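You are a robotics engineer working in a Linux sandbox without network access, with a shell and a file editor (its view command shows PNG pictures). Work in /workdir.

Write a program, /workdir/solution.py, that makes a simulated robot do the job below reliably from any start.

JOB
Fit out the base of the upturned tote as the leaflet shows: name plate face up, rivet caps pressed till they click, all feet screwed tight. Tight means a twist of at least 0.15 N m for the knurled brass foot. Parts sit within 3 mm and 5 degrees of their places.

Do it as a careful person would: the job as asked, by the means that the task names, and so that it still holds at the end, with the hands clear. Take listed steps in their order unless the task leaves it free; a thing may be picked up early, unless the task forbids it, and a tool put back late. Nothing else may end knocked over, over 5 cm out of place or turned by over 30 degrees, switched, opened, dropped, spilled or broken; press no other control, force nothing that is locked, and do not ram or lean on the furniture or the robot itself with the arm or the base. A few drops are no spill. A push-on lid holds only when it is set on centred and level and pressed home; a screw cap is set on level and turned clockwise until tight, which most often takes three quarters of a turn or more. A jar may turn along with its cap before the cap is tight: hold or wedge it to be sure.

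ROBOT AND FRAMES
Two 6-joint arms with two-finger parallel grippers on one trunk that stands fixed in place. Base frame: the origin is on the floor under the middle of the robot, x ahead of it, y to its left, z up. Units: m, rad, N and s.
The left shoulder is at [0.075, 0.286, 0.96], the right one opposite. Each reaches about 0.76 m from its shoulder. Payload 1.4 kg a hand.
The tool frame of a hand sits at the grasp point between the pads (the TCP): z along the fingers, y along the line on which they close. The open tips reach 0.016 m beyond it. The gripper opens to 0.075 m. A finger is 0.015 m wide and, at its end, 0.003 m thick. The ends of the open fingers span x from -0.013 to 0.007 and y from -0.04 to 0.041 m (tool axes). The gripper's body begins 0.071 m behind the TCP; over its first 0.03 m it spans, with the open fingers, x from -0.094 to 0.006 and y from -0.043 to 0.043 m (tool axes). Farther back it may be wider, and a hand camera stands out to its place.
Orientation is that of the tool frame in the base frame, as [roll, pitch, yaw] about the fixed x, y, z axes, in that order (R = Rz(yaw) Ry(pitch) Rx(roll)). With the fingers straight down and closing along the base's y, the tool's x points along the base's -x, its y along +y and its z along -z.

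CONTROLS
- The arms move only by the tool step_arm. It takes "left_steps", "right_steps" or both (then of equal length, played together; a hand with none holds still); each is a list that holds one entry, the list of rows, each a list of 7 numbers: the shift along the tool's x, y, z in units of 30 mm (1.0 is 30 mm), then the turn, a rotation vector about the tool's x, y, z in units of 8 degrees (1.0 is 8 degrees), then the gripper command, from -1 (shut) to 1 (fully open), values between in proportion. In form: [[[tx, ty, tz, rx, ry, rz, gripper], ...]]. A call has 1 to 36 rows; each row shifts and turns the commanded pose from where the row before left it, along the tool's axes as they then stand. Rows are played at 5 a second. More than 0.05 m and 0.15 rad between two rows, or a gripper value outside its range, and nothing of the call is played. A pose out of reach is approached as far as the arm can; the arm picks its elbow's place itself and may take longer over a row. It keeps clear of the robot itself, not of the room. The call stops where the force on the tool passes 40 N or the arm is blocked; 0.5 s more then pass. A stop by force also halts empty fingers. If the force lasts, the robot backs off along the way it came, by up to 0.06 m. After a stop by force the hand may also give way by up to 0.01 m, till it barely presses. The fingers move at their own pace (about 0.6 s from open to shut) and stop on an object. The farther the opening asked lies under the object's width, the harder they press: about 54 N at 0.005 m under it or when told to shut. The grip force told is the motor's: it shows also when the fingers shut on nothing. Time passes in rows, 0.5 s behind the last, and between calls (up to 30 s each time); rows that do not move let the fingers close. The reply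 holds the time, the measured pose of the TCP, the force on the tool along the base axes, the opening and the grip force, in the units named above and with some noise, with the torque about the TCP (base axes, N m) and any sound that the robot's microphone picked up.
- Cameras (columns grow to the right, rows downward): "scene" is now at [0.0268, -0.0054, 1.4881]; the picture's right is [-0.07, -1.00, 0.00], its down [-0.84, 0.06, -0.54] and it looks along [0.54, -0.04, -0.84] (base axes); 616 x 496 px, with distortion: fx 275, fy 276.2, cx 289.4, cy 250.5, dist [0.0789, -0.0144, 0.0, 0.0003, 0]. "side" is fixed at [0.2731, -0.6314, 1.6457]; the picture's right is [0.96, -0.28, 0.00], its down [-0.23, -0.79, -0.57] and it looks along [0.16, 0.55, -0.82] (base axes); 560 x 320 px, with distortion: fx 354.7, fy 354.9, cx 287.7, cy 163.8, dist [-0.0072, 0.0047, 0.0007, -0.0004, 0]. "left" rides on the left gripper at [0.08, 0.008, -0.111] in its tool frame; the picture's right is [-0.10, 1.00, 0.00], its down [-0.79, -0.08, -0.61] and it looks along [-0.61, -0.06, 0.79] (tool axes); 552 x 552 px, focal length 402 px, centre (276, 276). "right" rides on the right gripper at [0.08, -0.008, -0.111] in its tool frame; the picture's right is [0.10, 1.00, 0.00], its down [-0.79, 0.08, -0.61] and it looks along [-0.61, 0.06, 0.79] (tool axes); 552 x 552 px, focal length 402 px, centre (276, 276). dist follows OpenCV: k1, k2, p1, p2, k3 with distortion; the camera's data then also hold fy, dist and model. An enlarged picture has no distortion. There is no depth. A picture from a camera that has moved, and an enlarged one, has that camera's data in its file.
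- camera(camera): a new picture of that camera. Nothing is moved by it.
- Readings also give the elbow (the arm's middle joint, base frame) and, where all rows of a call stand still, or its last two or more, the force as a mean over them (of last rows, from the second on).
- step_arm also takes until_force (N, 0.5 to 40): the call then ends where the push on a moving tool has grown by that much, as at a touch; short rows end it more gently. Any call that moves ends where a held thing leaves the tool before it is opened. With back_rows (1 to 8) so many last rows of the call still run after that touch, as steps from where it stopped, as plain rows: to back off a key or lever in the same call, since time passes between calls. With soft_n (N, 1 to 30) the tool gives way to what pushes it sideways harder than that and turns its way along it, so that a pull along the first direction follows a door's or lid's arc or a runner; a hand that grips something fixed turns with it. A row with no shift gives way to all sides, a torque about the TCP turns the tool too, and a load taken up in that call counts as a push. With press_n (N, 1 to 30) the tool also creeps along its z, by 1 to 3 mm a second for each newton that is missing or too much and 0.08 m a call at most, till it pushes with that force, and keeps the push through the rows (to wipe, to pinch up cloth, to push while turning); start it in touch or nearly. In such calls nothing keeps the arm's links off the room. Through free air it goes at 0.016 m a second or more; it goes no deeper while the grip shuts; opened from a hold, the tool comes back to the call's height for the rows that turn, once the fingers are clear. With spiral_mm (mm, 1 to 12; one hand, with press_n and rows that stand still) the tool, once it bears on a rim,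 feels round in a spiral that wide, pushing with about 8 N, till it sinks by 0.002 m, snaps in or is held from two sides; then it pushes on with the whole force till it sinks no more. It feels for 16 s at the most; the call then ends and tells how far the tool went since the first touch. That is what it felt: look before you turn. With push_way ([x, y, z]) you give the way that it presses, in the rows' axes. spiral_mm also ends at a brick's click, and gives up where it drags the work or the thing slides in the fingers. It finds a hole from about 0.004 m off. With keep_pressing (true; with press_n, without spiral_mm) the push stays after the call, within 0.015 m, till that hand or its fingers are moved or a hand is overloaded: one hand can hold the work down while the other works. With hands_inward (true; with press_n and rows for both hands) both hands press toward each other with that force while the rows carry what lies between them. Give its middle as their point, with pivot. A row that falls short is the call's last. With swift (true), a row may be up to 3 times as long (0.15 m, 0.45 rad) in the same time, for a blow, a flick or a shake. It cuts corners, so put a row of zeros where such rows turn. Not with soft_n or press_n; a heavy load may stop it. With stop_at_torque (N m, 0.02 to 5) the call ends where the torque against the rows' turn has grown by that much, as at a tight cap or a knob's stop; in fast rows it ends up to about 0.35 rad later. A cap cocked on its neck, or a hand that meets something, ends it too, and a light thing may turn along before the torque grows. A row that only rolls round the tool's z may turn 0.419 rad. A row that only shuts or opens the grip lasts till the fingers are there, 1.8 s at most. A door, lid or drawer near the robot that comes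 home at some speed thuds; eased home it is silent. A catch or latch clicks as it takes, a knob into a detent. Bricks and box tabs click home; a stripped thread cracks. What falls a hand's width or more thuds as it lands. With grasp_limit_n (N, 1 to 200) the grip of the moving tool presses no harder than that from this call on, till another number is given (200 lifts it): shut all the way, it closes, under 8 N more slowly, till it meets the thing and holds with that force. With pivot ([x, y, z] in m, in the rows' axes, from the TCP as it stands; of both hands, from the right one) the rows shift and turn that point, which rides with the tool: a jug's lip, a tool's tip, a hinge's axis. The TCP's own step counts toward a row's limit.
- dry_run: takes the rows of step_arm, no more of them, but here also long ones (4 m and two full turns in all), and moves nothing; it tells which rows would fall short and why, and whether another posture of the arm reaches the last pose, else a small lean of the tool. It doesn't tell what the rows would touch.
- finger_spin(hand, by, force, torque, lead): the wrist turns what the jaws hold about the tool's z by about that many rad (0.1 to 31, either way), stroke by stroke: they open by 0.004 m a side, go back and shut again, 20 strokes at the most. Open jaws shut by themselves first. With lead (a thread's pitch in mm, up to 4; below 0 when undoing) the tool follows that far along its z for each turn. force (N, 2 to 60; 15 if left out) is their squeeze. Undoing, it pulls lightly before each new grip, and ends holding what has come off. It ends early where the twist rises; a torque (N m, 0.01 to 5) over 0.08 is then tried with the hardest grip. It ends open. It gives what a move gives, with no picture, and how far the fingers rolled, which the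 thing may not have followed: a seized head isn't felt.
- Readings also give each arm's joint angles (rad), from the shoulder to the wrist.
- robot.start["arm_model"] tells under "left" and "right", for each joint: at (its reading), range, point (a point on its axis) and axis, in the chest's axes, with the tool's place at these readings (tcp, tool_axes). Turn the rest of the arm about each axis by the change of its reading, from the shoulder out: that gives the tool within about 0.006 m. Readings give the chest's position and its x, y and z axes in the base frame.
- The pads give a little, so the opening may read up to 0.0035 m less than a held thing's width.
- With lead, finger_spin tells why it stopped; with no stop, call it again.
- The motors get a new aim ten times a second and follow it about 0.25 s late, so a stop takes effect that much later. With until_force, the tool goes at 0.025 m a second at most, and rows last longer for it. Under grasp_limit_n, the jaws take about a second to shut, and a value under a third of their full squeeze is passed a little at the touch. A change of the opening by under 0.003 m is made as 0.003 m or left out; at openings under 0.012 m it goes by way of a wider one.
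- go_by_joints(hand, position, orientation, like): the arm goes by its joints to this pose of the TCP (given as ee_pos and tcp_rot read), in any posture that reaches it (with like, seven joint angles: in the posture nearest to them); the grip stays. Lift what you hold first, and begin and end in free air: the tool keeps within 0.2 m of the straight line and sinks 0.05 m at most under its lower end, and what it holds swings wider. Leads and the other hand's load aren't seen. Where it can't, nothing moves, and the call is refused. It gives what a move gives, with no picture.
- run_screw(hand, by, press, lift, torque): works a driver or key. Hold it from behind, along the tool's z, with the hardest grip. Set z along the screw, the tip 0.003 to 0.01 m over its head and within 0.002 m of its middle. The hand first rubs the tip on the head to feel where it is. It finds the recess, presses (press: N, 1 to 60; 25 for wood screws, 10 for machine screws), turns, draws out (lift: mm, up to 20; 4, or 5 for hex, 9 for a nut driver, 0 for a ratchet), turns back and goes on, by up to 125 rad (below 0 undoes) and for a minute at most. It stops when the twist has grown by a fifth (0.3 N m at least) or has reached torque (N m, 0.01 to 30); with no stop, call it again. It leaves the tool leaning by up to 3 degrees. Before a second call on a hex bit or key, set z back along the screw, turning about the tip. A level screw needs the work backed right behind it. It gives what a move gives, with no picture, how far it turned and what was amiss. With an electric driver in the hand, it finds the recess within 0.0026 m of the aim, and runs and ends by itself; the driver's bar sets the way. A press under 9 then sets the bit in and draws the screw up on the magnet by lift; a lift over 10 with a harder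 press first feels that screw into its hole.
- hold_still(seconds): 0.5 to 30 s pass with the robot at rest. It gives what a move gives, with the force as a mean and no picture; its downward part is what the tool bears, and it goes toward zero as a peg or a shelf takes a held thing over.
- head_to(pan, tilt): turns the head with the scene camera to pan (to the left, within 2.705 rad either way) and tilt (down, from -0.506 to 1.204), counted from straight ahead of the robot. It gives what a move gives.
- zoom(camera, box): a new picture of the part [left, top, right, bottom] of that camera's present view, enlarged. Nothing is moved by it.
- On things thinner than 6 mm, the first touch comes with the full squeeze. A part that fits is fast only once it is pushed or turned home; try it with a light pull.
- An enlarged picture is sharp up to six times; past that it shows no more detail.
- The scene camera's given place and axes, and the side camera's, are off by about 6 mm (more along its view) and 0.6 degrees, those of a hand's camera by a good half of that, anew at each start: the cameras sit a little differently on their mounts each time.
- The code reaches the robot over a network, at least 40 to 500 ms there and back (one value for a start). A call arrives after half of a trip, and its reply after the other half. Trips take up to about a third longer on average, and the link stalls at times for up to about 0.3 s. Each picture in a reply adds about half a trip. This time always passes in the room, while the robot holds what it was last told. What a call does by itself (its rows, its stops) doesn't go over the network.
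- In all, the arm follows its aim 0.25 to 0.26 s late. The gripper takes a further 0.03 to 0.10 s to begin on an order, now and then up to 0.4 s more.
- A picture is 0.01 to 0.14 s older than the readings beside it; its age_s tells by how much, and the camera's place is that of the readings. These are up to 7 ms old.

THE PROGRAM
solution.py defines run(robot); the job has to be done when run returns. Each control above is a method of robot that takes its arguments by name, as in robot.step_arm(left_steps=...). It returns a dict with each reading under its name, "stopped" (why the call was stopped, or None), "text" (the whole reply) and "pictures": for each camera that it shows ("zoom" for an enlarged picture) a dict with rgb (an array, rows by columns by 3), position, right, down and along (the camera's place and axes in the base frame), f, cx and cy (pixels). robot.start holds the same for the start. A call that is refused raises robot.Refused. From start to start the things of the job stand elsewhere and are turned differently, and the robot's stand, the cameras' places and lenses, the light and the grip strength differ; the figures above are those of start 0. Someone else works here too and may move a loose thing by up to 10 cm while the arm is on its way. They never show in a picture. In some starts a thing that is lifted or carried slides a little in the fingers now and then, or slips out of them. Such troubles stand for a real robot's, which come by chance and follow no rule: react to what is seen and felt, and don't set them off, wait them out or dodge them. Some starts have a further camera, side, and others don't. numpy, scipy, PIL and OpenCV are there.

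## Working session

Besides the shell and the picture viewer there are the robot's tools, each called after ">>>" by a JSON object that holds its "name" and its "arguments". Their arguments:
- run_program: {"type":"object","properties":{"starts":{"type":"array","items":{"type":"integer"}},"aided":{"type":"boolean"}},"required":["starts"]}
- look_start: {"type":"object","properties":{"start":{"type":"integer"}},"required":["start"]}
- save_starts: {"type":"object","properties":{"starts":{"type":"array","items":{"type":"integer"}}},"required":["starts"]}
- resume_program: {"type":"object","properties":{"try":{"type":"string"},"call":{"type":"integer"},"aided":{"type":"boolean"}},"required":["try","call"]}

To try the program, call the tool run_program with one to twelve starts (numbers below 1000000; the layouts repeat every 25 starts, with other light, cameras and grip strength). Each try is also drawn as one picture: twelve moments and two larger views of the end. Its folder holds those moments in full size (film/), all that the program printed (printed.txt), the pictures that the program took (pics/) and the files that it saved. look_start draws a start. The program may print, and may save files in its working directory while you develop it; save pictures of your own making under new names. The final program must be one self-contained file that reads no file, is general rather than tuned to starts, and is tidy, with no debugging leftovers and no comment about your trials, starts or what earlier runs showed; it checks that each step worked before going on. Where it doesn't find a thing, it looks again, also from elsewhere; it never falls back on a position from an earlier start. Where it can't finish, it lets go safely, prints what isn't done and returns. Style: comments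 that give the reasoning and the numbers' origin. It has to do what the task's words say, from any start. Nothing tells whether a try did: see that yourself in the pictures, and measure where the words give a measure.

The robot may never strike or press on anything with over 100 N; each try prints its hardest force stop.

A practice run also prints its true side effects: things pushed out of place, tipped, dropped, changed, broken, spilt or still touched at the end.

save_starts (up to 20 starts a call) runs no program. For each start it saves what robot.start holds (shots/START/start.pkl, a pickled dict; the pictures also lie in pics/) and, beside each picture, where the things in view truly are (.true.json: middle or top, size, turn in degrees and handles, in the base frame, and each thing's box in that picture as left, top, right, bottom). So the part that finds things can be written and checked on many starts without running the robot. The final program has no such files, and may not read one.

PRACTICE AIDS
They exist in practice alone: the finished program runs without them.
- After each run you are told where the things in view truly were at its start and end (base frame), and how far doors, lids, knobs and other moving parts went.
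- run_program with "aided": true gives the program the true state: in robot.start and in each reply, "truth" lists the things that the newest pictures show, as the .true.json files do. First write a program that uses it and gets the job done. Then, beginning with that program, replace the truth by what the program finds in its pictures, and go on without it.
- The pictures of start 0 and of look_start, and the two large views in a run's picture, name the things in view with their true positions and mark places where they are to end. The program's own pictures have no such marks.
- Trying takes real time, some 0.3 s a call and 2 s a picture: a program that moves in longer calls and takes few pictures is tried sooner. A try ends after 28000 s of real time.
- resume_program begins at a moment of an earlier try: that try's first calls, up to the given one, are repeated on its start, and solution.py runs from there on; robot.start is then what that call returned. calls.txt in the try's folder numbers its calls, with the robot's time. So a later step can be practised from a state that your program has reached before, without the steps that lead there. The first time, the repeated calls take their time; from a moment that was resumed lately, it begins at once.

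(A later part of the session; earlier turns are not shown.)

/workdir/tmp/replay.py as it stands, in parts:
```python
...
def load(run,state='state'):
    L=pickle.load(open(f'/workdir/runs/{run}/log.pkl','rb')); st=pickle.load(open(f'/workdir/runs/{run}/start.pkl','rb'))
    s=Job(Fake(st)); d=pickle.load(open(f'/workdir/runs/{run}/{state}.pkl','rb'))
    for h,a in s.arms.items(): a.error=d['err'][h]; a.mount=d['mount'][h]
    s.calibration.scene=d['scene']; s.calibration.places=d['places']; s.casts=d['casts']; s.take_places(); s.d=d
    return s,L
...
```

```bash
cd /workdir; grep -v -E "^[0-9]+ (turn|seated|aim|dab|swing|spot)" runs/042_start0/printed.txt | cut -c1-220 | head -60; echo; grep -v -E "^[0-9]+ (turn|seated|aim|dab|swing|spot)" runs/042_start9/printed.txt | cut -c1-200
```

```text
left misfit 4.8
right misfit 7.0
58 off [-0.0043  0.0085  0.    ] 0.018914026989248732
kept state at call 58
66 inspect plate right 0.98 [533.8, -329.1, 757.0] 0
70 inspect runner left 1.13 [489.3, 177.9, 757.0] 0
73 inspect runner left 1.13 [554.1, 175.6, 757.0] 0
78 inspect foot right 1.12 [470.3, -203.7, 749.0] 0
82 inspect foot right 1.01 [328.8, -67.9, 749.0] 0
85 inspect foot right 1.03 [310.4, -134.9, 745.4] 30
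88 inspect cap right 1.36 [499.7, -244.2, 749.0] 0
92 inspect foot left 1.79 [296.1, 124.1, 755.7] 180
96 inspect cap right 1.53 [496.1, -437.0, 749.0] 0
kept found at call 96
96 places [18.2, 13.5, 10.0, 9.6, 9.7, 8.9, 11.1, 15.8, 14.3, 17.6]
96 room [-26.2, -26.2] -15
96 aside foot [470.3, -203.7, 749.0] 0.0 0.16 False
96 aside foot [328.8, -67.9, 749.0] 0.0 0.08 False
96 aside foot [310.4, -134.9, 745.4] 0.04 0.12 False
96 aside cap [499.7, -244.2, 749.0] 0.0 0.0 False
96 walk [[-29.0, 9.0, 0.0], [-23.4, -61.3, 0.0]]
144 walk [[3.3, 4.4, 0.0], [3.1, 0.4, 0.0]]
144 aside foot [470.3, -203.7, 749.0] 0.16 0.16 False
144 aside foot [328.8, -67.9, 749.0] 0.08 0.08 False
144 aside foot [310.4, -134.9, 745.4] 0.52 0.52 False
144 aside cap [499.7, -244.2, 749.0] 0.0 0.0 False
144 aside foot [296.1, 124.1, 755.7] 0.0 0.0 False
144 choose plate [533.8, -329.1, 757.0] right 0.47 25
154 going on 0.32 True 25
172 DONE ('plate', [0.0, 0.0, 0.5], 180.0, 0, 'bag', [0.517, -0.089, 0.818], -3.0, 0) t 394.5 cpu 58
kept plate0 at call 172
172 choose cap [499.7, -244.2, 749.0] right 0.3 25
182 going on 0.17 True 25
216 press 12 9.7 [4.3, 0.9, 2.4] False None
217 HEARD : snap
217 press 19 17.8 [6.8, -0.2, 4.4] True None
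221 DONE ('cap', [31.1, -0.4, 8.5], 12.0, 0, 'bag', [0.517, -0.089, 0.818], -3.0, 0) t 456.3 cpu 66
kept cap0 at call 221
221 choose cap [496.1, -437.0, 749.0] right 0.0 0
235 going on 0.02 True 1
270 press 12 12.2 [-2.8, 2.0, 3.3] False None
271 HEARD : snap
271 press 19 18.6 [-3.7, 2.8, 5.4] True None
275 DONE ('cap', [-31.1, 0.4, 8.5], 2.0, 0, 'bag', [0.517, -0.089, 0.818], -3.0, 0) t 520.9 cpu 68
kept cap1 at call 275
275 choose runner [489.3, 177.9, 757.0] left 0.76 30
293 going on 0.56 True 30
307 DONE ('runner', [1.1, 36.1, 1.5], 0.0, 0, 'bag', [0.517, -0.089, 0.818], -3.0, 0) t 577.0 cpu 73
kept runner0 at call 307
307 choose runner [554.1, 175.6, 757.0] left 1.76 40
Fitting a runner: the hand is held up.
329 choose runner [559.0, 178.1, 755.6] left 2.54 40
Fitting a runner: the hand is held up.
340 choose runner [559.0, 178.1, 755.6] left 2.7 -20
357 going on inf True -20
Fitting a runner: the runner cannot be brought on as it is held.
Fitting a runner: there is no place to set the runner down.
Fitting a runner: there is no place to set the runner down.
Fitting a runner: there is no place to set the runner down.
Fitting a runner: there is no place to set the runner down.

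left misfit 6.0
right misfit 5.9
61 off [-0.0005 -0.005   0.    ] -0.006362986295948222
kept state at call 61
69 inspect runner left 1.09 [519.8, 155.9, 757.0] 0
72 inspect runner left 1.16 [457.0, 159.8, 757.0] 0
76 inspect plate right 1.01 [484.1, -345.6, 757.0] 0
80 inspect foot left 1.08 [399.3, 250.4, 749.0] 0
84 inspect foot right 1.11 [413.8, -278.1, 749.0] 0
87 inspect cap right 1.49 [439.5, -384.4, 749.0] 0
89 search right 47.2 145.1
93 inspect cap right 1.65 [589.9, -112.8, 750.0] 180
96 inspect foot right 1.1 [553.1, -240.7, 749.0] 0
100 search left 28.5 102.6
104 inspect foot left 0.99 [582.0, -12.4, 746.7] 37
kept found at call 104
104 places [41.3, 26.0, 27.0, 27.2, 45.0, 27.7, 28.5, 46.7, 45.9, 30.3]
104 room [-26.2, 26.2] 0
104 aside foot [413.8, -278.1, 749.0] 0.5 0.05 False
104 aside cap [439.5, -384.4, 749.0] 0.0 0.0 False
104 aside cap [589.9, -112.8, 750.0] inf 1.44 False
104 aside foot [553.1, -240.7, 749.0] 0.16 0.0 False
104 aside foot [582.0, -12.4, 746.7] inf inf False
104 walk [[-26.2, 26.2, 0.0], [-26.2, 26.2, 0.0]]
137 walk [[-16.4, 2.8, 0.0], [0.6, 2.3, 0.0]]
164 walk [[2.6, 0.3, 0.0], [1.4, 0.4, 0.0]]
164 aside foot [413.8, -278.1, 749.0] 0.05 0.05 False
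164 aside cap [589.9, -112.8, 750.0] 1.44 1.44 False
164 aside foot [553.1, -240.7, 749.0] 0.0 0.0 False
164 aside foot [582.0, -12.4, 746.7] inf inf False
164 choose plate [484.1, -345.6, 757.0] right 0.21 0
174 going on 0.35 True 0
224 DONE ('plate', [1.0, 0.1, 0.5], 0.0, 0, 'bag', [0.417, -0.085, 0.818], -93.0, 0) t 432.0 cpu 62
kept plate0 at call 224
224 choose cap [439.5, -384.4, 749.0] right 0.0 0
235 going on 0.4 True 0
263 press 12 11.7 [-1.1, -1.0, 2.5] False None
264 HEARD : snap
264 press 19 18.1 [-1.0, -1.1, 4.6] True None
268 DONE ('cap', [-31.1, 0.4, 8.5], -54.0, 0, 'bag', [0.417, -0.086, 0.818], -93.0, 0) t 486.0 cpu 67
kept cap0 at call 268
268 choose cap [589.9, -112.8, 750.0] right 7.13 -160
272 choose cap [593.9, -109.9, 750.0] right 5.54 -145
284 going on 5.07 False -144
294 choose cap [313.5, -317.3, 759.0] right 4.93 155
304 going on 5.01 False 155
332 going on 2.73 False -43
Fitting a cap: the cap is not where it was.
363 inspect cap left 0.4 [338.6, 113.9, 758.5] 114
366 inspect cap left 0.35 [340.3, 115.9, 756.6] 94
370 search right 49.8 144.1
373 search right 32.0 99.3
377 search left 30.3 70.5
382 inspect cap right -0.68 [274.2, -571.2, 747.0] 89
385 inspect cap right -0.79 [289.8, -587.3, 748.0] 98
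388 inspect cap right -0.69 [293.7, -586.2, 747.2] 92
391 search right 13.6 43.2
395 search right 4.5 31.0
399 inspect cap right -0.28 [218.9, -313.0, 746.7] 79
402 search left 3.9 27.0
407 search right 3.4 23.5
414 inspect cap left -0.11 [408.9, 29.0, 882.5] 98
417 inspect cap left -0.45 [527.3, 190.7, 757.2] 99
419 search left 2.2 20.5
424 inspect cap right -0.2 [579.3, -196.8, 748.5] 103
426 search right 2.1 18.5
430 inspect cap right -0.23 [478.4, -179.5, 882.5] 98
433 inspect cap right -0.08 [464.3, -129.9, 882.6] 98
436 inspect cap right -0.16 [476.7, -123.7, 882.0] 94
439 inspect cap right -0.25 [447.4, 10.2, 881.5] 90
442 inspect cap right -0.39 [408.6, -41.2, 874.5] 0
448 inspect cap left -0.02 [536.0, 84.7, 757.6] 103
454 inspect cap right -0.22 [446.3, 2.4, 874.5] 0
460 inspect cap left 0.04 [537.7, 109.7, 757.8] 106
465 inspect cap right -0.11 [469.4, -373.1, 757.7] 105
470 inspect cap left -0.64 [326.4, -107.7, 756.8] 97
473 inspect cap left -0.24 [273.3, -164.9, 755.3] 69
479 inspect cap right -0.07 [569.6, -106.9, 756.6] 95
482 search right 1.9 16.6
483 places [20.2, 23.1, 24.0, 24.7, 24.8, 24.0, 24.7, 25.6, 24.8, 24.8, 9.2]
483 room [27.7, -62.6] 15
483 aside foot [413.8, -278.1, 749.0] 0.08 inf True
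Fitting a cap: the hand is held up.
526 inspect cap left 1.78 [346.6, 120.8, 759.0] 180
526 places [20.0, 23.0, 23.0, 23.8, 23.8, 23.0, 23.8, 24.6, 23.8, 23.9, 8.2]
526 room [27.7, -62.6] 15
526 aside foot [553.1, -240.7, 749.0] 0.0 inf True
548 aside foot [582.0, -12.4, 746.7] inf 1.81 False
548 aside foot [315.2, -357.9, 749.0] 0.0 0.0 False
548 aside cap [346.6, 120.8, 759.0] 0.0 0.0 False
548 walk [[63.4, -60.0, 0.0], [-7.9, -65.1, 0.0]]
594 walk [[6.4, -6.8, 0.0], [-33.3, -12.0, 0.0]]
621 walk [[6.5, 0.9, 0.0], [-3.4, -0.9, 0.0]]
621 aside foot [582.0, -12.4, 746.7] 1.81 1.81 False
621 aside foot [315.2, -357.9, 749.0] 0.0 0.0 False
621 aside foot [295.0, -268.1, 749.0] 0.0 0.0 False
621 choose cap [346.6, 120.8, 759.0] left 5.08 155
632 going on 4.96 False 155
Fitting a cap: the cap is not where it was.
659 inspect cap right 2.01 [300.2, -0.5, 759.0] 180
659 places [3.6, 8.3, 8.4, 8.9, 8.3, 8.2, 9.7, 7.6, 8.1, 8.9, 6.7]
659 room [0.0, 0.0] 0
659 aside foot [582.0, -12.4, 746.7] 1.81 1.81 False
659 aside foot [315.2, -357.9, 749.0] 0.0 0.0 False
659 aside foot [295.0, -268.1, 749.0] 0.0 0.0 False
659 aside cap [300.2, -0.5, 759.0] 0.0 0.0 False
659 choose cap [300.2, -0.5, 759.0] right 4.99 155
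676 going on 5.18 False 155
Fitting a cap: the cap is not where it was.
706 inspect cap right 0.96 [294.2, -136.3, 759.0] 180
706 places [3.6, 8.3, 8.7, 9.7, 7.9, 8.4, 9.9, 7.7, 8.1, 8.9, 6.7]
706 room [0.0, 0.0] 0
706 aside foot [582.0, -12.4, 746.7] 1.81 1.81 False
706 aside foot [315.2, -357.9, 749.0] 0.0 0.0 False
706 aside foot [295.0, -268.1, 749.0] 0.0 0.0 False
706 aside cap [294.2, -136.3, 759.0] 0.0 0.0 False
706 choose cap [294.2, -136.3, 759.0] right 4.99 155
Fitting a cap: the cap is not where it was.
728 inspect cap right 1.04 [294.5, -136.2, 759.0] 180
728 places [3.6, 8.3, 8.7, 9.7, 7.9, 8.4, 9.9, 7.7, 8.1, 8.9, 6.7]
728 room [0.0, 0.0] 0
728 aside foot [582.0, -12.4, 746.7] 1.81 1.81 False
728 aside foot [315.2, -357.9, 749.0] 0.0 0.0 False
728 aside foot [295.0, -268.1, 749.0] 0.0 0.0 False
728 aside cap [294.5, -136.2, 759.0] 0.0 0.0 False
728 choose cap [294.5, -136.2, 759.0] right 4.99 155
740 going on 5.88 False 155
Fitting a cap: the cap is not where it was.
765 inspect cap right 1.01 [294.5, -137.6, 759.0] 180
765 places [3.6, 8.3, 8.7, 9.7, 7.9, 8.4, 9.9, 7.7, 8.1, 8.9, 6.7]
765 room [0.0, 0.0] 0
765 aside foot [582.0, -12.4, 746.7] 1.81 1.81 False
765 aside foot [315.2, -357.9, 749.0] 0.0 0.0 False
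765 aside foot [295.0, -268.1, 749.0] 0.0 0.0 False
765 aside cap [294.5, -137.6, 759.0] 0.0 0.0 False
765 choose cap [294.5, -137.6, 759.0] right 4.99 155
777 going on 6.18 False 155
785 choose cap [343.9, 61.3, 759.0] left 5.12 155
792 choose cap [352.8, 54.7, 749.0] right 0.0 0
798 choose cap [345.0, 60.9, 759.0] left 5.12 155
812 going on 4.97 False 156
834 going on 2.15 False -41
842 choose cap [307.8, 28.4, 756.0] left 2.68 62
854 going on 2.44 False 62
862 choose cap [341.1, 61.3, 749.0] right 0.0 0
879 going on 0.01 True 1
903 HEARD : snap
903 press 12 10.9 [-0.2, -2.0, 2.5] True None
907 DONE ('cap', [31.6, 0.5, 8.5], 29.0, 0, 'bag', [0.444, -0.147, 0.818], -80.0, 0) t 2103.2 cpu 543
kept cap1 at call 907
907 choose runner [457.0, 159.8, 757.0] left 1.33 40
923 going on 0.84 True 40
938 DONE ('runner', [0.7, 38.5, 1.5], 0.0, 0, 'bag', [0.444, -0.147, 0.818], -80.0, 0) t 2157.4 cpu 554
kept runner0 at call 938
938 choose runner [519.8, 155.9, 757.0] left 0.6 30
951 going on 0.38 True 30
973 DONE ('runner', [-0.5, -37.5, 1.5], 0.0, 0, 'bag', [0.444, -0.147, 0.818], -80.0, 0) t 2198.5 cpu 557
kept runner1 at call 973
973 choose foot [315.2, -357.9, 749.0] right 0.03 0
987 going on 0.03 True 0
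1011 stroke right 1.17 25.0 100.0 -40.0
1115 DONE ('foot', [-85.0, 36.3, 12.5], 97.0, 0, 'bag', [0.445, -0.147, 0.818], -80.0, 0) t 2465.4 cpu 569
kept foot0 at call 1115
1115 choose foot [295.0, -268.1, 749.0] right 0.0 0
1128 going on 0.0 True 0
1146 stroke right 1.05 10.0 109.0 -41.0
1249 DONE ('foot', [84.7, 36.9, 12.5], -2.0, 0, 'bag', [0.445, -0.147, 0.818], -80.0, 0) t 2714.2 cpu 580
kept foot1 at call 1249
1249 choose foot [399.3, 250.4, 749.0] left 0.22 -20
1263 going on 0.11 True -20
Fitting a foot: the hand is held up.
1303 choose foot [343.4, 61.2, 749.0] right 0.0 0
1307 choose foot [582.0, -12.4, 746.7] left 4.23 71
1323 going on 2.66 False 65
1333 choose foot [305.2, -124.2, 749.0] right 0.0 0
1346 going on 0.0 True 0
1363 stroke right 1.0 0.0 134.0 -16.0
1455 DONE ('foot', [-84.9, -37.8, 12.5], -12.0, 0, 'bag', [0.445, -0.147, 0.818], -80.0, 0) t 3154.1 cpu 652
kept foot2 at call 1455
1455 choose foot [342.2, 72.2, 764.7] left 4.85 150
1460 choose foot [349.9, 66.5, 749.0] right 0.0 0
1473 going on 0.0 True 0
1492 stroke right 1.0 0.0 109.0 -41.0
1587 DONE ('foot', [84.8, -37.3, 12.5], 161.0, 0, 'bag', [0.445, -0.147, 0.818], -80.0, 0) t 3446.7 cpu 692
kept foot3 at call 1587
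```

View /workdir/runs/042_start0/film.png

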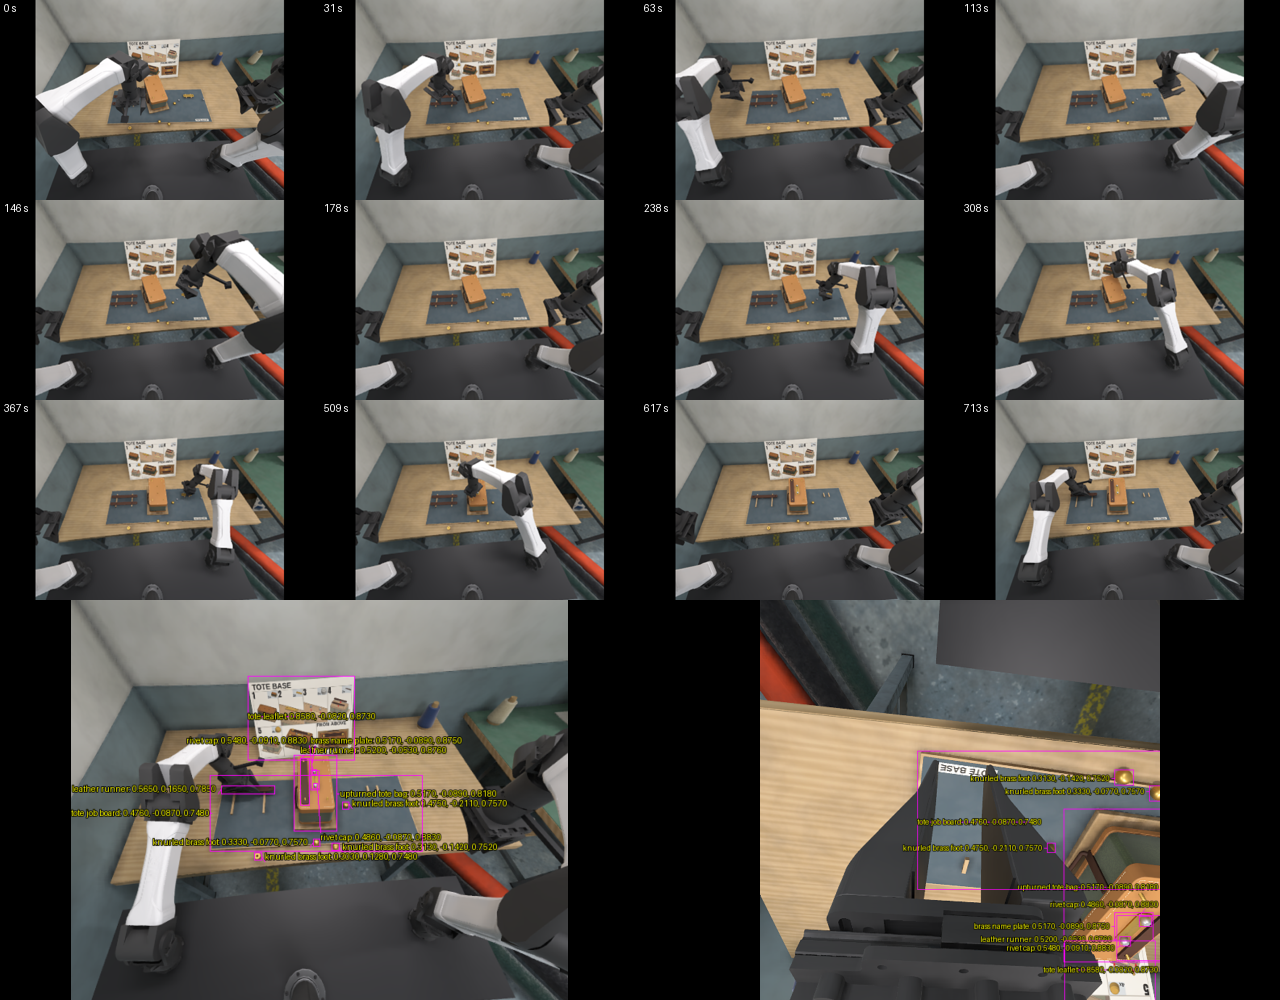

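```bash
cd /workdir && sed -n 305,360p runs/042_start0/calls.txt | cut -c1-260; cat tmp/l1.py tmp/replay.py
```

```text
305 575.7 s step_arm
306 577.0 s step_arm
307 577.1 s camera
308 583.7 s step_arm
309 591.7 s step_arm
310 594.3 s step_arm
311 595.2 s step_arm
312 595.3 s camera
313 596.6 s step_arm
314 597.4 s step_arm
315 598.3 s step_arm
316 598.4 s camera
317 599.6 s step_arm
318 600.4 s step_arm
319 600.6 s camera
320 601.5 s step_arm
321 602.4 s step_arm
322 603.2 s step_arm
323 604.3 s step_arm
324 605.5 s step_arm
325 613.5 s step_arm
326 615.7 s step_arm
327 616.9 s head_to
328 617.0 s camera
329 617.6 s zoom
330 641.9 s step_arm
331 649.8 s step_arm
332 652.1 s step_arm
333 653.0 s step_arm
334 653.8 s step_arm
335 654.9 s step_arm
336 662.8 s step_arm
337 664.9 s step_arm
338 666.0 s head_to
339 666.1 s camera
340 666.6 s zoom
341 690.4 s step_arm
342 698.4 s step_arm
343 700.8 s step_arm
344 701.9 s step_arm
345 702.0 s camera
346 703.2 s step_arm
347 703.4 s camera
348 704.5 s step_arm
349 704.7 s camera
350 705.6 s step_arm
351 706.5 s step_arm
352 707.3 s step_arm
353 708.2 s step_arm
354 709.0 s step_arm
355 711.0 s step_arm
356 712.2 s step_arm
357 712.4 s camera
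import sys; sys.path.insert(0,'/workdir/tmp')
from replay import *
run=sys.argv[1]; L=pickle.load(open(f'/workdir/runs/{run}/log.pkl','rb')); ims=[]
for n in map(int,sys.argv[3:]):
    l=min(L,key=lambda l:abs(l['n']-n)); im=cv2.resize(np.asarray(l['pic']['rgb'])[...,::-1],(552,552)); cv2.putText(im,str(l['n']),(5,25),0,.8,(0,255,255),2); ims.append(im)
    print(l['n'],l['cam'],l['width'],[(t['name'][-10:],t['centre'],t['yaw'],t['tilt']) for t in l['truth'] if sys.argv[2] in t['name']])
while len(ims)%3: ims.append(ims[0]*0)
cv2.imwrite('/workdir/tmp/o.png',np.vstack([np.hstack(ims[i:i+3]) for i in range(0,len(ims),3)]))
import sys,pickle,time; sys.path.insert(0,'/workdir/tmp')
import core
from core import *
np.set_printoptions(precision=3,suppress=True,linewidth=200)
class Fake:
    def __init__(s,start): s.start=start
def load(run,state='state'):
    L=pickle.load(open(f'/workdir/runs/{run}/log.pkl','rb')); st=pickle.load(open(f'/workdir/runs/{run}/start.pkl','rb'))
    s=Job(Fake(st)); d=pickle.load(open(f'/workdir/runs/{run}/{state}.pkl','rb'))
    for h,a in s.arms.items(): a.error=d['err'][h]; a.mount=d['mount'][h]
    s.calibration.scene=d['scene']; s.calibration.places=d['places']; s.casts=d['casts']; s.take_places(); s.d=d
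    return s,L
def view_of(s,l):
    v=View(l['pic']); v.balance(s.casts.get(l['cam'],(0,0))); v.stance=None
    if l['cam'] in s.arms:
        a=s.arms[l['cam']]; v.told=l['read']@a.mount if 'read' in l else v.told; v.stance=stance_at(a,l['q'],l['way']); v.hidden=finger_mask(v,inv(a.camera_in_tool),l['width'])
    v.T=s.calibration.camera(v); return v
def restore(s):
    d=s.d; b=s.bench; K={k.name:k for k in (FOOT,CAP,PLATE,RUNNER)}
    def thing(n,T,cov): t=Thing(K.get(n),T); t.covariance=cov; return t
    b.board=d['board']; b.tote=thing(None,*d['tote']); b.loose=[thing(*p) for p in d['loose']]; b.fitted=[(K[n],T) for n,T in d['fitted']]
    s.held=d['held'] and thing(*d['held']); s.H=d['H']; return b
```

```bash
cd /workdir && python3 tmp/l1.py 042_start0 runner 312 316 319 345 349 357; ls runs/042_start0 runs/042_start0/film | head -50; python3 - <<'E'
import pickle,numpy as np
np.set_printoptions(precision=4,suppress=True,linewidth=200)
L=pickle.load(open('/workdir/runs/042_start0/log.pkl','rb'))
for l in L:
    if l['n']>=307 and l['cam']=='left': print(l['n'],l['q'],l['read'][:3,3],l['T'][:3,3],l['width'])
E
```

```text
312 left 0.0362 [('her runner', [0.52, -0.053, 0.876], -3.0, 0), ('her runner', [0.566, 0.164, 0.759], -93.0, 0)]
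316 left 0.0362 [('her runner', [0.52, -0.053, 0.876], -3.0, 0), ('her runner', [0.566, 0.164, 0.759], -93.0, 0)]
319 left 0.0362 [('her runner', [0.52, -0.053, 0.876], -3.0, 0), ('her runner', [0.566, 0.164, 0.759], -93.0, 0)]
345 left 0.0362 [('her runner', [0.52, -0.053, 0.876], -3.0, 0), ('her runner', [0.566, 0.164, 0.759], -93.0, 0)]
349 left 0.0362 [('her runner', [0.52, -0.053, 0.876], -3.0, 0), ('her runner', [0.566, 0.164, 0.759], -93.0, 0)]
357 left 0.0253 [('her runner', [0.52, -0.053, 0.876], -3.0, 0), ('her runner', [0.565, 0.165, 0.785], -92.0, 0)]
runs/042_start0:
0171_set_plate.jpg
0172_done_plate.jpg
0206_set_cap.jpg
0221_done_cap.jpg
0258_set_cap.jpg
0275_done_cap.jpg
0306_set_runner.jpg
0307_done_runner.jpg
calls.txt
cap0.pkl
cap1.pkl
film
film.png
found.pkl
log.pkl
pics
plate0.pkl
printed.txt
runner0.pkl
solution.py
start.pkl
state.pkl

runs/042_start0/film:
00_0s.png
01_31s.png
02_63s.png
03_113s.png
04_146s.png
05_178s.png
06_238s.png
07_308s.png
08_367s.png
09_509s.png
10_617s.png
11_713s.png
307 [0.754 0.833 0.876 0.923 1.871 0.646] [ 0.4795 -0.0609  0.9361] [ 0.3442 -0.0244  0.9756] 0.0362
312 [ 0.038  1.063  0.969  1.049  0.855 -1.559] [0.5671 0.205  0.8053] [0.5673 0.3553 0.8269] 0.0362
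316 [ 0.033  1.105  0.941  1.035  0.855 -1.559] [0.572  0.2075 0.792 ] [0.5713 0.3578 0.8136] 0.0362
319 [ 0.033  1.134  0.948  1.     0.85  -1.559] [0.573  0.2067 0.7765] [0.5719 0.3572 0.7976] 0.0362
345 [0.134 1.107 0.941 0.99  1.203 1.689] [0.5706 0.1298 0.8076] [0.5495 0.1004 0.933 ] 0.0362
347 [0.141 1.124 0.96  0.949 1.203 1.693] [0.5701 0.126  0.7944] [0.5482 0.0967 0.9198] 0.0362
349 [0.136 1.152 0.963 0.92  1.203 1.688] [0.5704 0.1281 0.7799] [0.5479 0.0971 0.9055] 0.0362
357 [0.136 1.11  0.941 0.99  1.203 1.686] [0.5696 0.1283 0.8057] [0.5481 0.0985 0.9312] 0.0253
```

View /workdir/tmp/o.png

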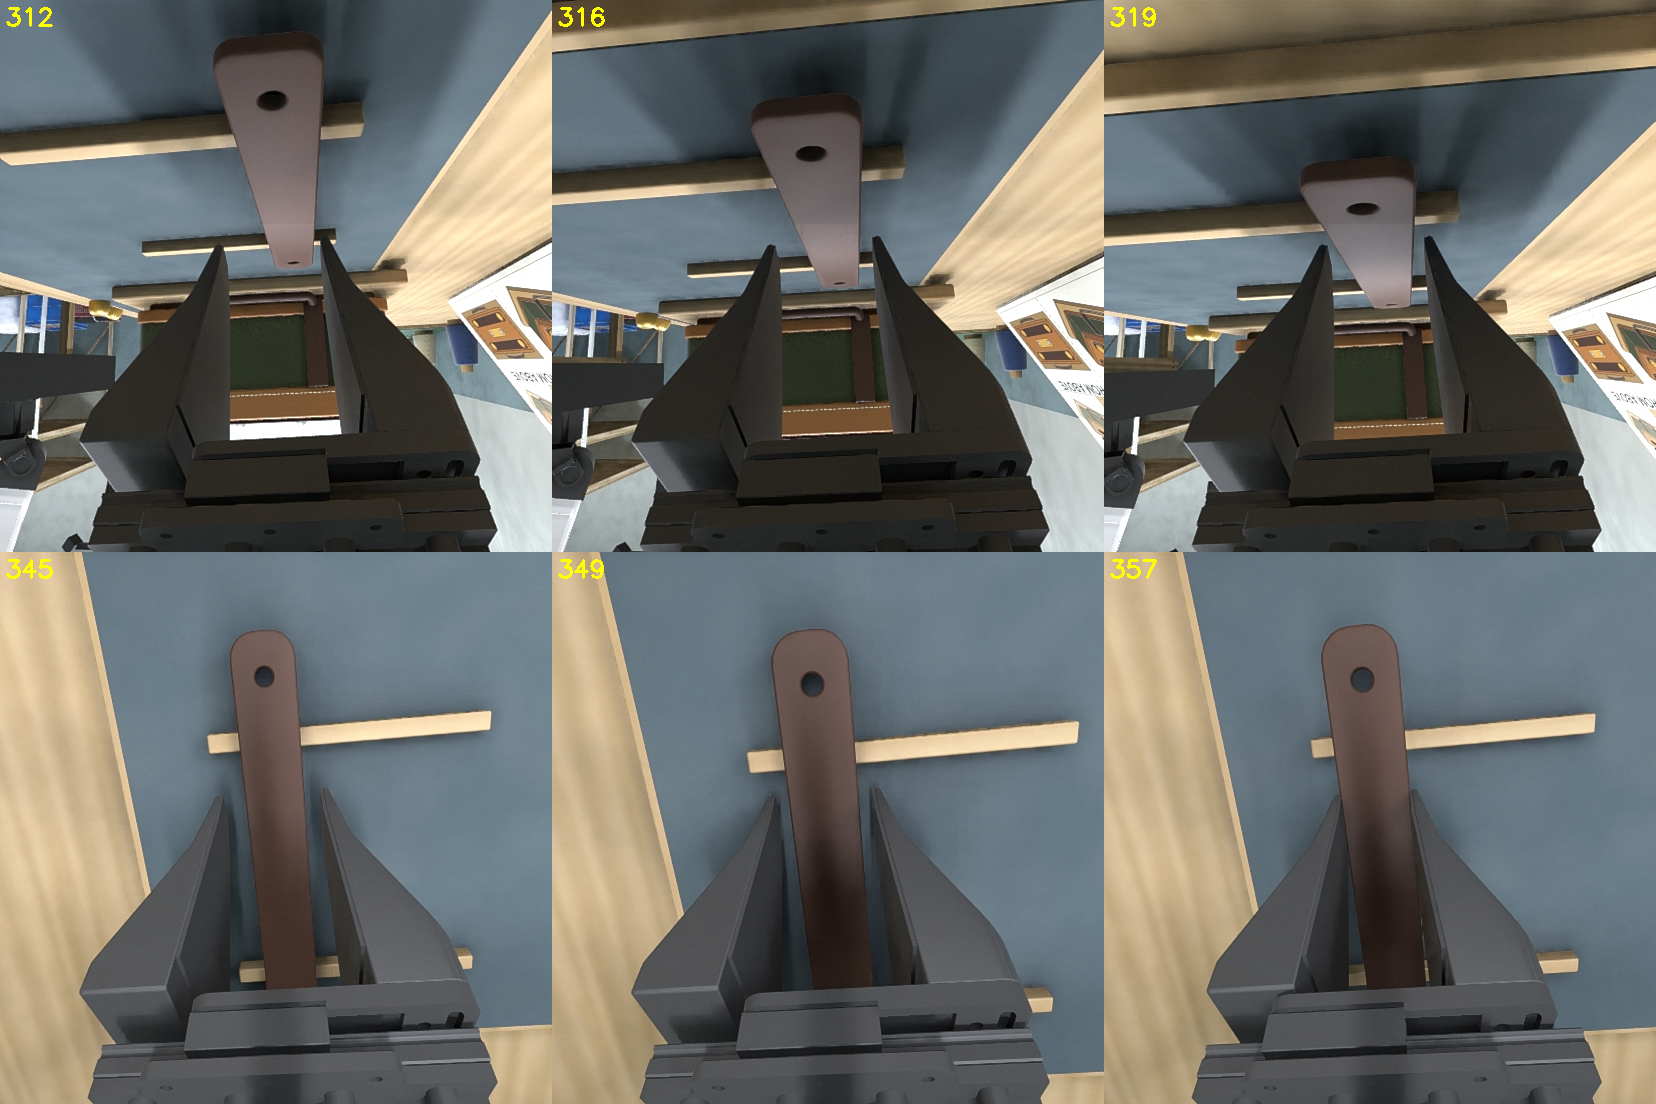

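```bash
cd /workdir && awk '$1>=268 && $1<=366' runs/042_start9/printed.txt | cut -c1-160; awk '$1>=621 && $1<=870' runs/042_start9/printed.txt | grep -E "spot|going|choose|HEARD|STOP" | cut -c1-160;  python3 - <<'E'
import pickle,numpy as np
np.set_printoptions(precision=4,suppress=True,linewidth=200)
L=pickle.load(open('/workdir/runs/042_start9/log.pkl','rb'))
for l in L:
    if (280<=l['n']<=363 or 630<=l['n']<=660) and l['cam']!='scene': print(l['n'],l['cam'],l['width'],[(t['centre'],t['tilt']) for t in l['truth'] if 'cap' in t['name'] and t['centre'][2]<0.86])
st=pickle.load(open('/workdir/runs/042_start9/start.pkl','rb')); print(np.array(st['arm_model']['left']['range']))
E
```

```text
268 seated cap True [-31.3, -0.2, 2.4] 0.7
268 DONE ('cap', [-31.1, 0.4, 8.5], -54.0, 0, 'bag', [0.417, -0.086, 0.818], -93.0, 0) t 486.0 cpu 67
268 choose cap [589.9, -112.8, 750.0] right 7.13 -160
272 spot cap 1.61 [4.0, 2.9, 0.0] 180
272 choose cap [593.9, -109.9, 750.0] right 5.54 -145
275 spot cap 1.67 [-0.6, -1.3, 0.0] 180
284 going on 5.07 False -144
292 spot cap 1.51 [-3.0, 6.5, -6.0] 180
294 spot cap 1.51 [-0.3, 0.5, 0.0] 180
294 choose cap [313.5, -317.3, 759.0] right 4.93 155
297 spot cap 0.88 [1.4, -2.4, 0.0] 180
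304 going on 5.01 False 155
317 spot cap 0.61 [9.2, -8.0, -4.8] 93
332 going on 2.73 False -43
345 spot cap 0.22 [-11.4, 4.4, -11.3] 0
355 seated cap False [31.0, -0.4, 5.1] 0.8
363 inspect cap left 0.4 [338.6, 113.9, 758.5] 114
366 inspect cap left 0.35 [340.3, 115.9, 756.6] 94
621 choose cap [346.6, 120.8, 759.0] left 5.08 155
624 spot cap 0.67 [3.6, 2.5, 0.0] 180
632 going on 4.96 False 155
639 spot cap 0.46 [-5.2, -9.4, -3.8] 92
659 choose cap [300.2, -0.5, 759.0] right 4.99 155
662 spot cap 0.9 [-0.2, 2.8, 0.0] 180
676 going on 5.18 False 155
688 spot cap 0.4 [-3.1, 12.2, -5.0] 91
706 choose cap [294.2, -136.3, 759.0] right 4.99 155
710 spot cap 0.45 [7.8, -2.4, -2.3] 0
728 choose cap [294.5, -136.2, 759.0] right 4.99 155
731 spot cap 0.96 [-0.3, 4.1, 0.0] 180
740 going on 5.88 False 155
747 spot cap 0.49 [-3.0, 13.3, -5.2] 89
765 choose cap [294.5, -137.6, 759.0] right 4.99 155
768 spot cap 0.95 [0.3, 4.1, 0.0] 180
777 going on 6.18 False 155
785 spot cap 1.14 [-1.0, 0.9, -4.0] 180
785 choose cap [343.9, 61.3, 759.0] left 5.12 155
792 spot cap 0.6 [8.9, -6.6, -2.3] 0
792 choose cap [352.8, 54.7, 749.0] right 0.0 0
798 spot cap 1.2 [-7.8, 6.3, 2.3] 180
798 choose cap [345.0, 60.9, 759.0] left 5.12 155
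805 spot cap 0.99 [6.9, -5.9, 0.0] 180
812 going on 4.97 False 156
819 spot cap 0.61 [8.0, 7.1, -6.0] 88
834 going on 2.15 False -41
842 spot cap 0.92 [-1.0, -3.1, 1.1] 87
842 choose cap [307.8, 28.4, 756.0] left 2.68 62
847 spot cap 0.87 [4.2, 5.8, 0.1] 86
854 going on 2.44 False 62
862 spot cap 1.32 [-2.0, 1.4, -4.7] 0
862 choose cap [341.1, 61.3, 749.0] right 0.0 0
868 spot cap 1.46 [-2.8, 8.3, 0.0] 0
284 right 0.0125 [([0.6, -0.101, 0.773], 180)]
292 right 0.0246 [([0.316, -0.31, 0.754], 180)]
294 right 0.0246 [([0.316, -0.31, 0.754], 180)]
297 right 0.0246 [([0.316, -0.31, 0.754], 180)]
299 right 0.0246 [([0.316, -0.31, 0.754], 180)]
301 right 0.0246 [([0.316, -0.31, 0.754], 180)]
304 right 0.0129 [([0.32, -0.312, 0.783], 178)]
317 right 0.0234 [([0.321, -0.329, 0.756], 90)]
324 right 0.0238 [([0.322, -0.329, 0.756], 90)]
332 right 0.0144 [([0.326, -0.329, 0.778], 90)]
345 right 0.0246 [([0.337, 0.124, 0.756], 127)]
354 right 0.0749 [([0.337, 0.124, 0.756], 127)]
355 right 0.0749 [([0.337, 0.124, 0.756], 127)]
363 left 0.0749 [([0.337, 0.124, 0.756], 127)]
632 left 0.0129 [([0.343, 0.127, 0.782], 180)]
639 left 0.0238 [([0.302, -0.001, 0.754], 180)]
649 right 0.0749 [([0.302, -0.001, 0.754], 180)]
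650 right 0.0749 [([0.302, -0.001, 0.754], 180)]
659 right 0.0749 [([0.302, -0.001, 0.754], 180)]
[[-2.5831  3.0194]
 [-1.5359  2.0595]
 [ 0.      0.    ]
 [ 0.0349  3.0543]
 [-1.5359  1.5359]
 [ 0.0349  3.1067]
 [-2.0595  2.0595]]
```

```bash
cd /workdir && python3 tmp/l1.py 042_start9 cap 292 304 317 332 345 363 639 688 747 >/dev/null; python3 - <<'E'
import pickle,numpy as np
np.set_printoptions(precision=4,suppress=True,linewidth=200)
L=pickle.load(open('/workdir/runs/042_start9/log.pkl','rb'))
for l in L:
    if (660<=l['n']<=870) and l['cam']!='scene': print(l['n'],l['cam'],l['width'],[(t['centre'],t['tilt']) for t in l['truth'] if 'cap' in t['name'] and t['centre'][2]<0.86])
E
```

```text
662 right 0.0242 [([0.302, -0.001, 0.754], 180)]
664 right 0.0242 [([0.302, -0.001, 0.754], 180)]
668 right 0.0242 [([0.302, -0.001, 0.754], 180)]
676 right 0.0129 [([0.302, -0.001, 0.777], 180)]
688 right 0.0238 [([0.296, -0.137, 0.754], 180)]
697 right 0.0749 [([0.296, -0.137, 0.754], 180)]
698 right 0.0749 [([0.296, -0.137, 0.754], 180)]
706 right 0.0749 [([0.296, -0.137, 0.754], 180)]
710 right 0.023 [([0.296, -0.137, 0.754], 180)]
719 right 0.0749 [([0.296, -0.137, 0.754], 180)]
720 right 0.0749 [([0.296, -0.137, 0.754], 180)]
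728 right 0.0749 [([0.296, -0.137, 0.754], 180)]
731 right 0.0238 [([0.296, -0.137, 0.754], 180)]
733 right 0.0238 [([0.296, -0.137, 0.754], 180)]
735 right 0.0238 [([0.296, -0.137, 0.754], 180)]
740 right 0.0129 [([0.297, -0.136, 0.782], 179)]
747 right 0.0238 [([0.296, -0.138, 0.754], 180)]
756 right 0.0749 [([0.296, -0.138, 0.754], 180)]
757 right 0.0749 [([0.296, -0.138, 0.754], 180)]
765 right 0.0749 [([0.296, -0.138, 0.754], 180)]
768 right 0.023 [([0.296, -0.138, 0.754], 180)]
771 right 0.023 [([0.296, -0.138, 0.754], 180)]
773 right 0.023 [([0.296, -0.138, 0.754], 180)]
777 right 0.0129 [([0.297, -0.136, 0.782], 179)]
785 right 0.0238 [([0.345, 0.061, 0.754], 180)]
792 left 0.0238 [([0.345, 0.061, 0.754], 180)]
798 right 0.0238 [([0.345, 0.061, 0.754], 180)]
805 left 0.0238 [([0.345, 0.061, 0.754], 180)]
807 left 0.0238 [([0.345, 0.061, 0.754], 180)]
809 left 0.0238 [([0.345, 0.061, 0.754], 180)]
812 left 0.0125 [([0.346, 0.06, 0.783], 180)]
819 left 0.0238 [([0.32, 0.019, 0.754], 180)]
826 left 0.0238 [([0.32, 0.019, 0.754], 180)]
834 left 0.0125 [([0.32, 0.021, 0.779], 180)]
842 left 0.0238 [([0.312, 0.043, 0.756], 90)]
847 left 0.0238 [([0.312, 0.043, 0.756], 90)]
849 left 0.0238 [([0.312, 0.043, 0.756], 90)]
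851 left 0.0238 [([0.312, 0.043, 0.756], 90)]
854 left 0.0129 [([0.314, 0.043, 0.784], 90)]
862 left 0.0242 [([0.337, 0.07, 0.754], 0)]
868 right 0.0238 [([0.337, 0.07, 0.754], 0)]
```

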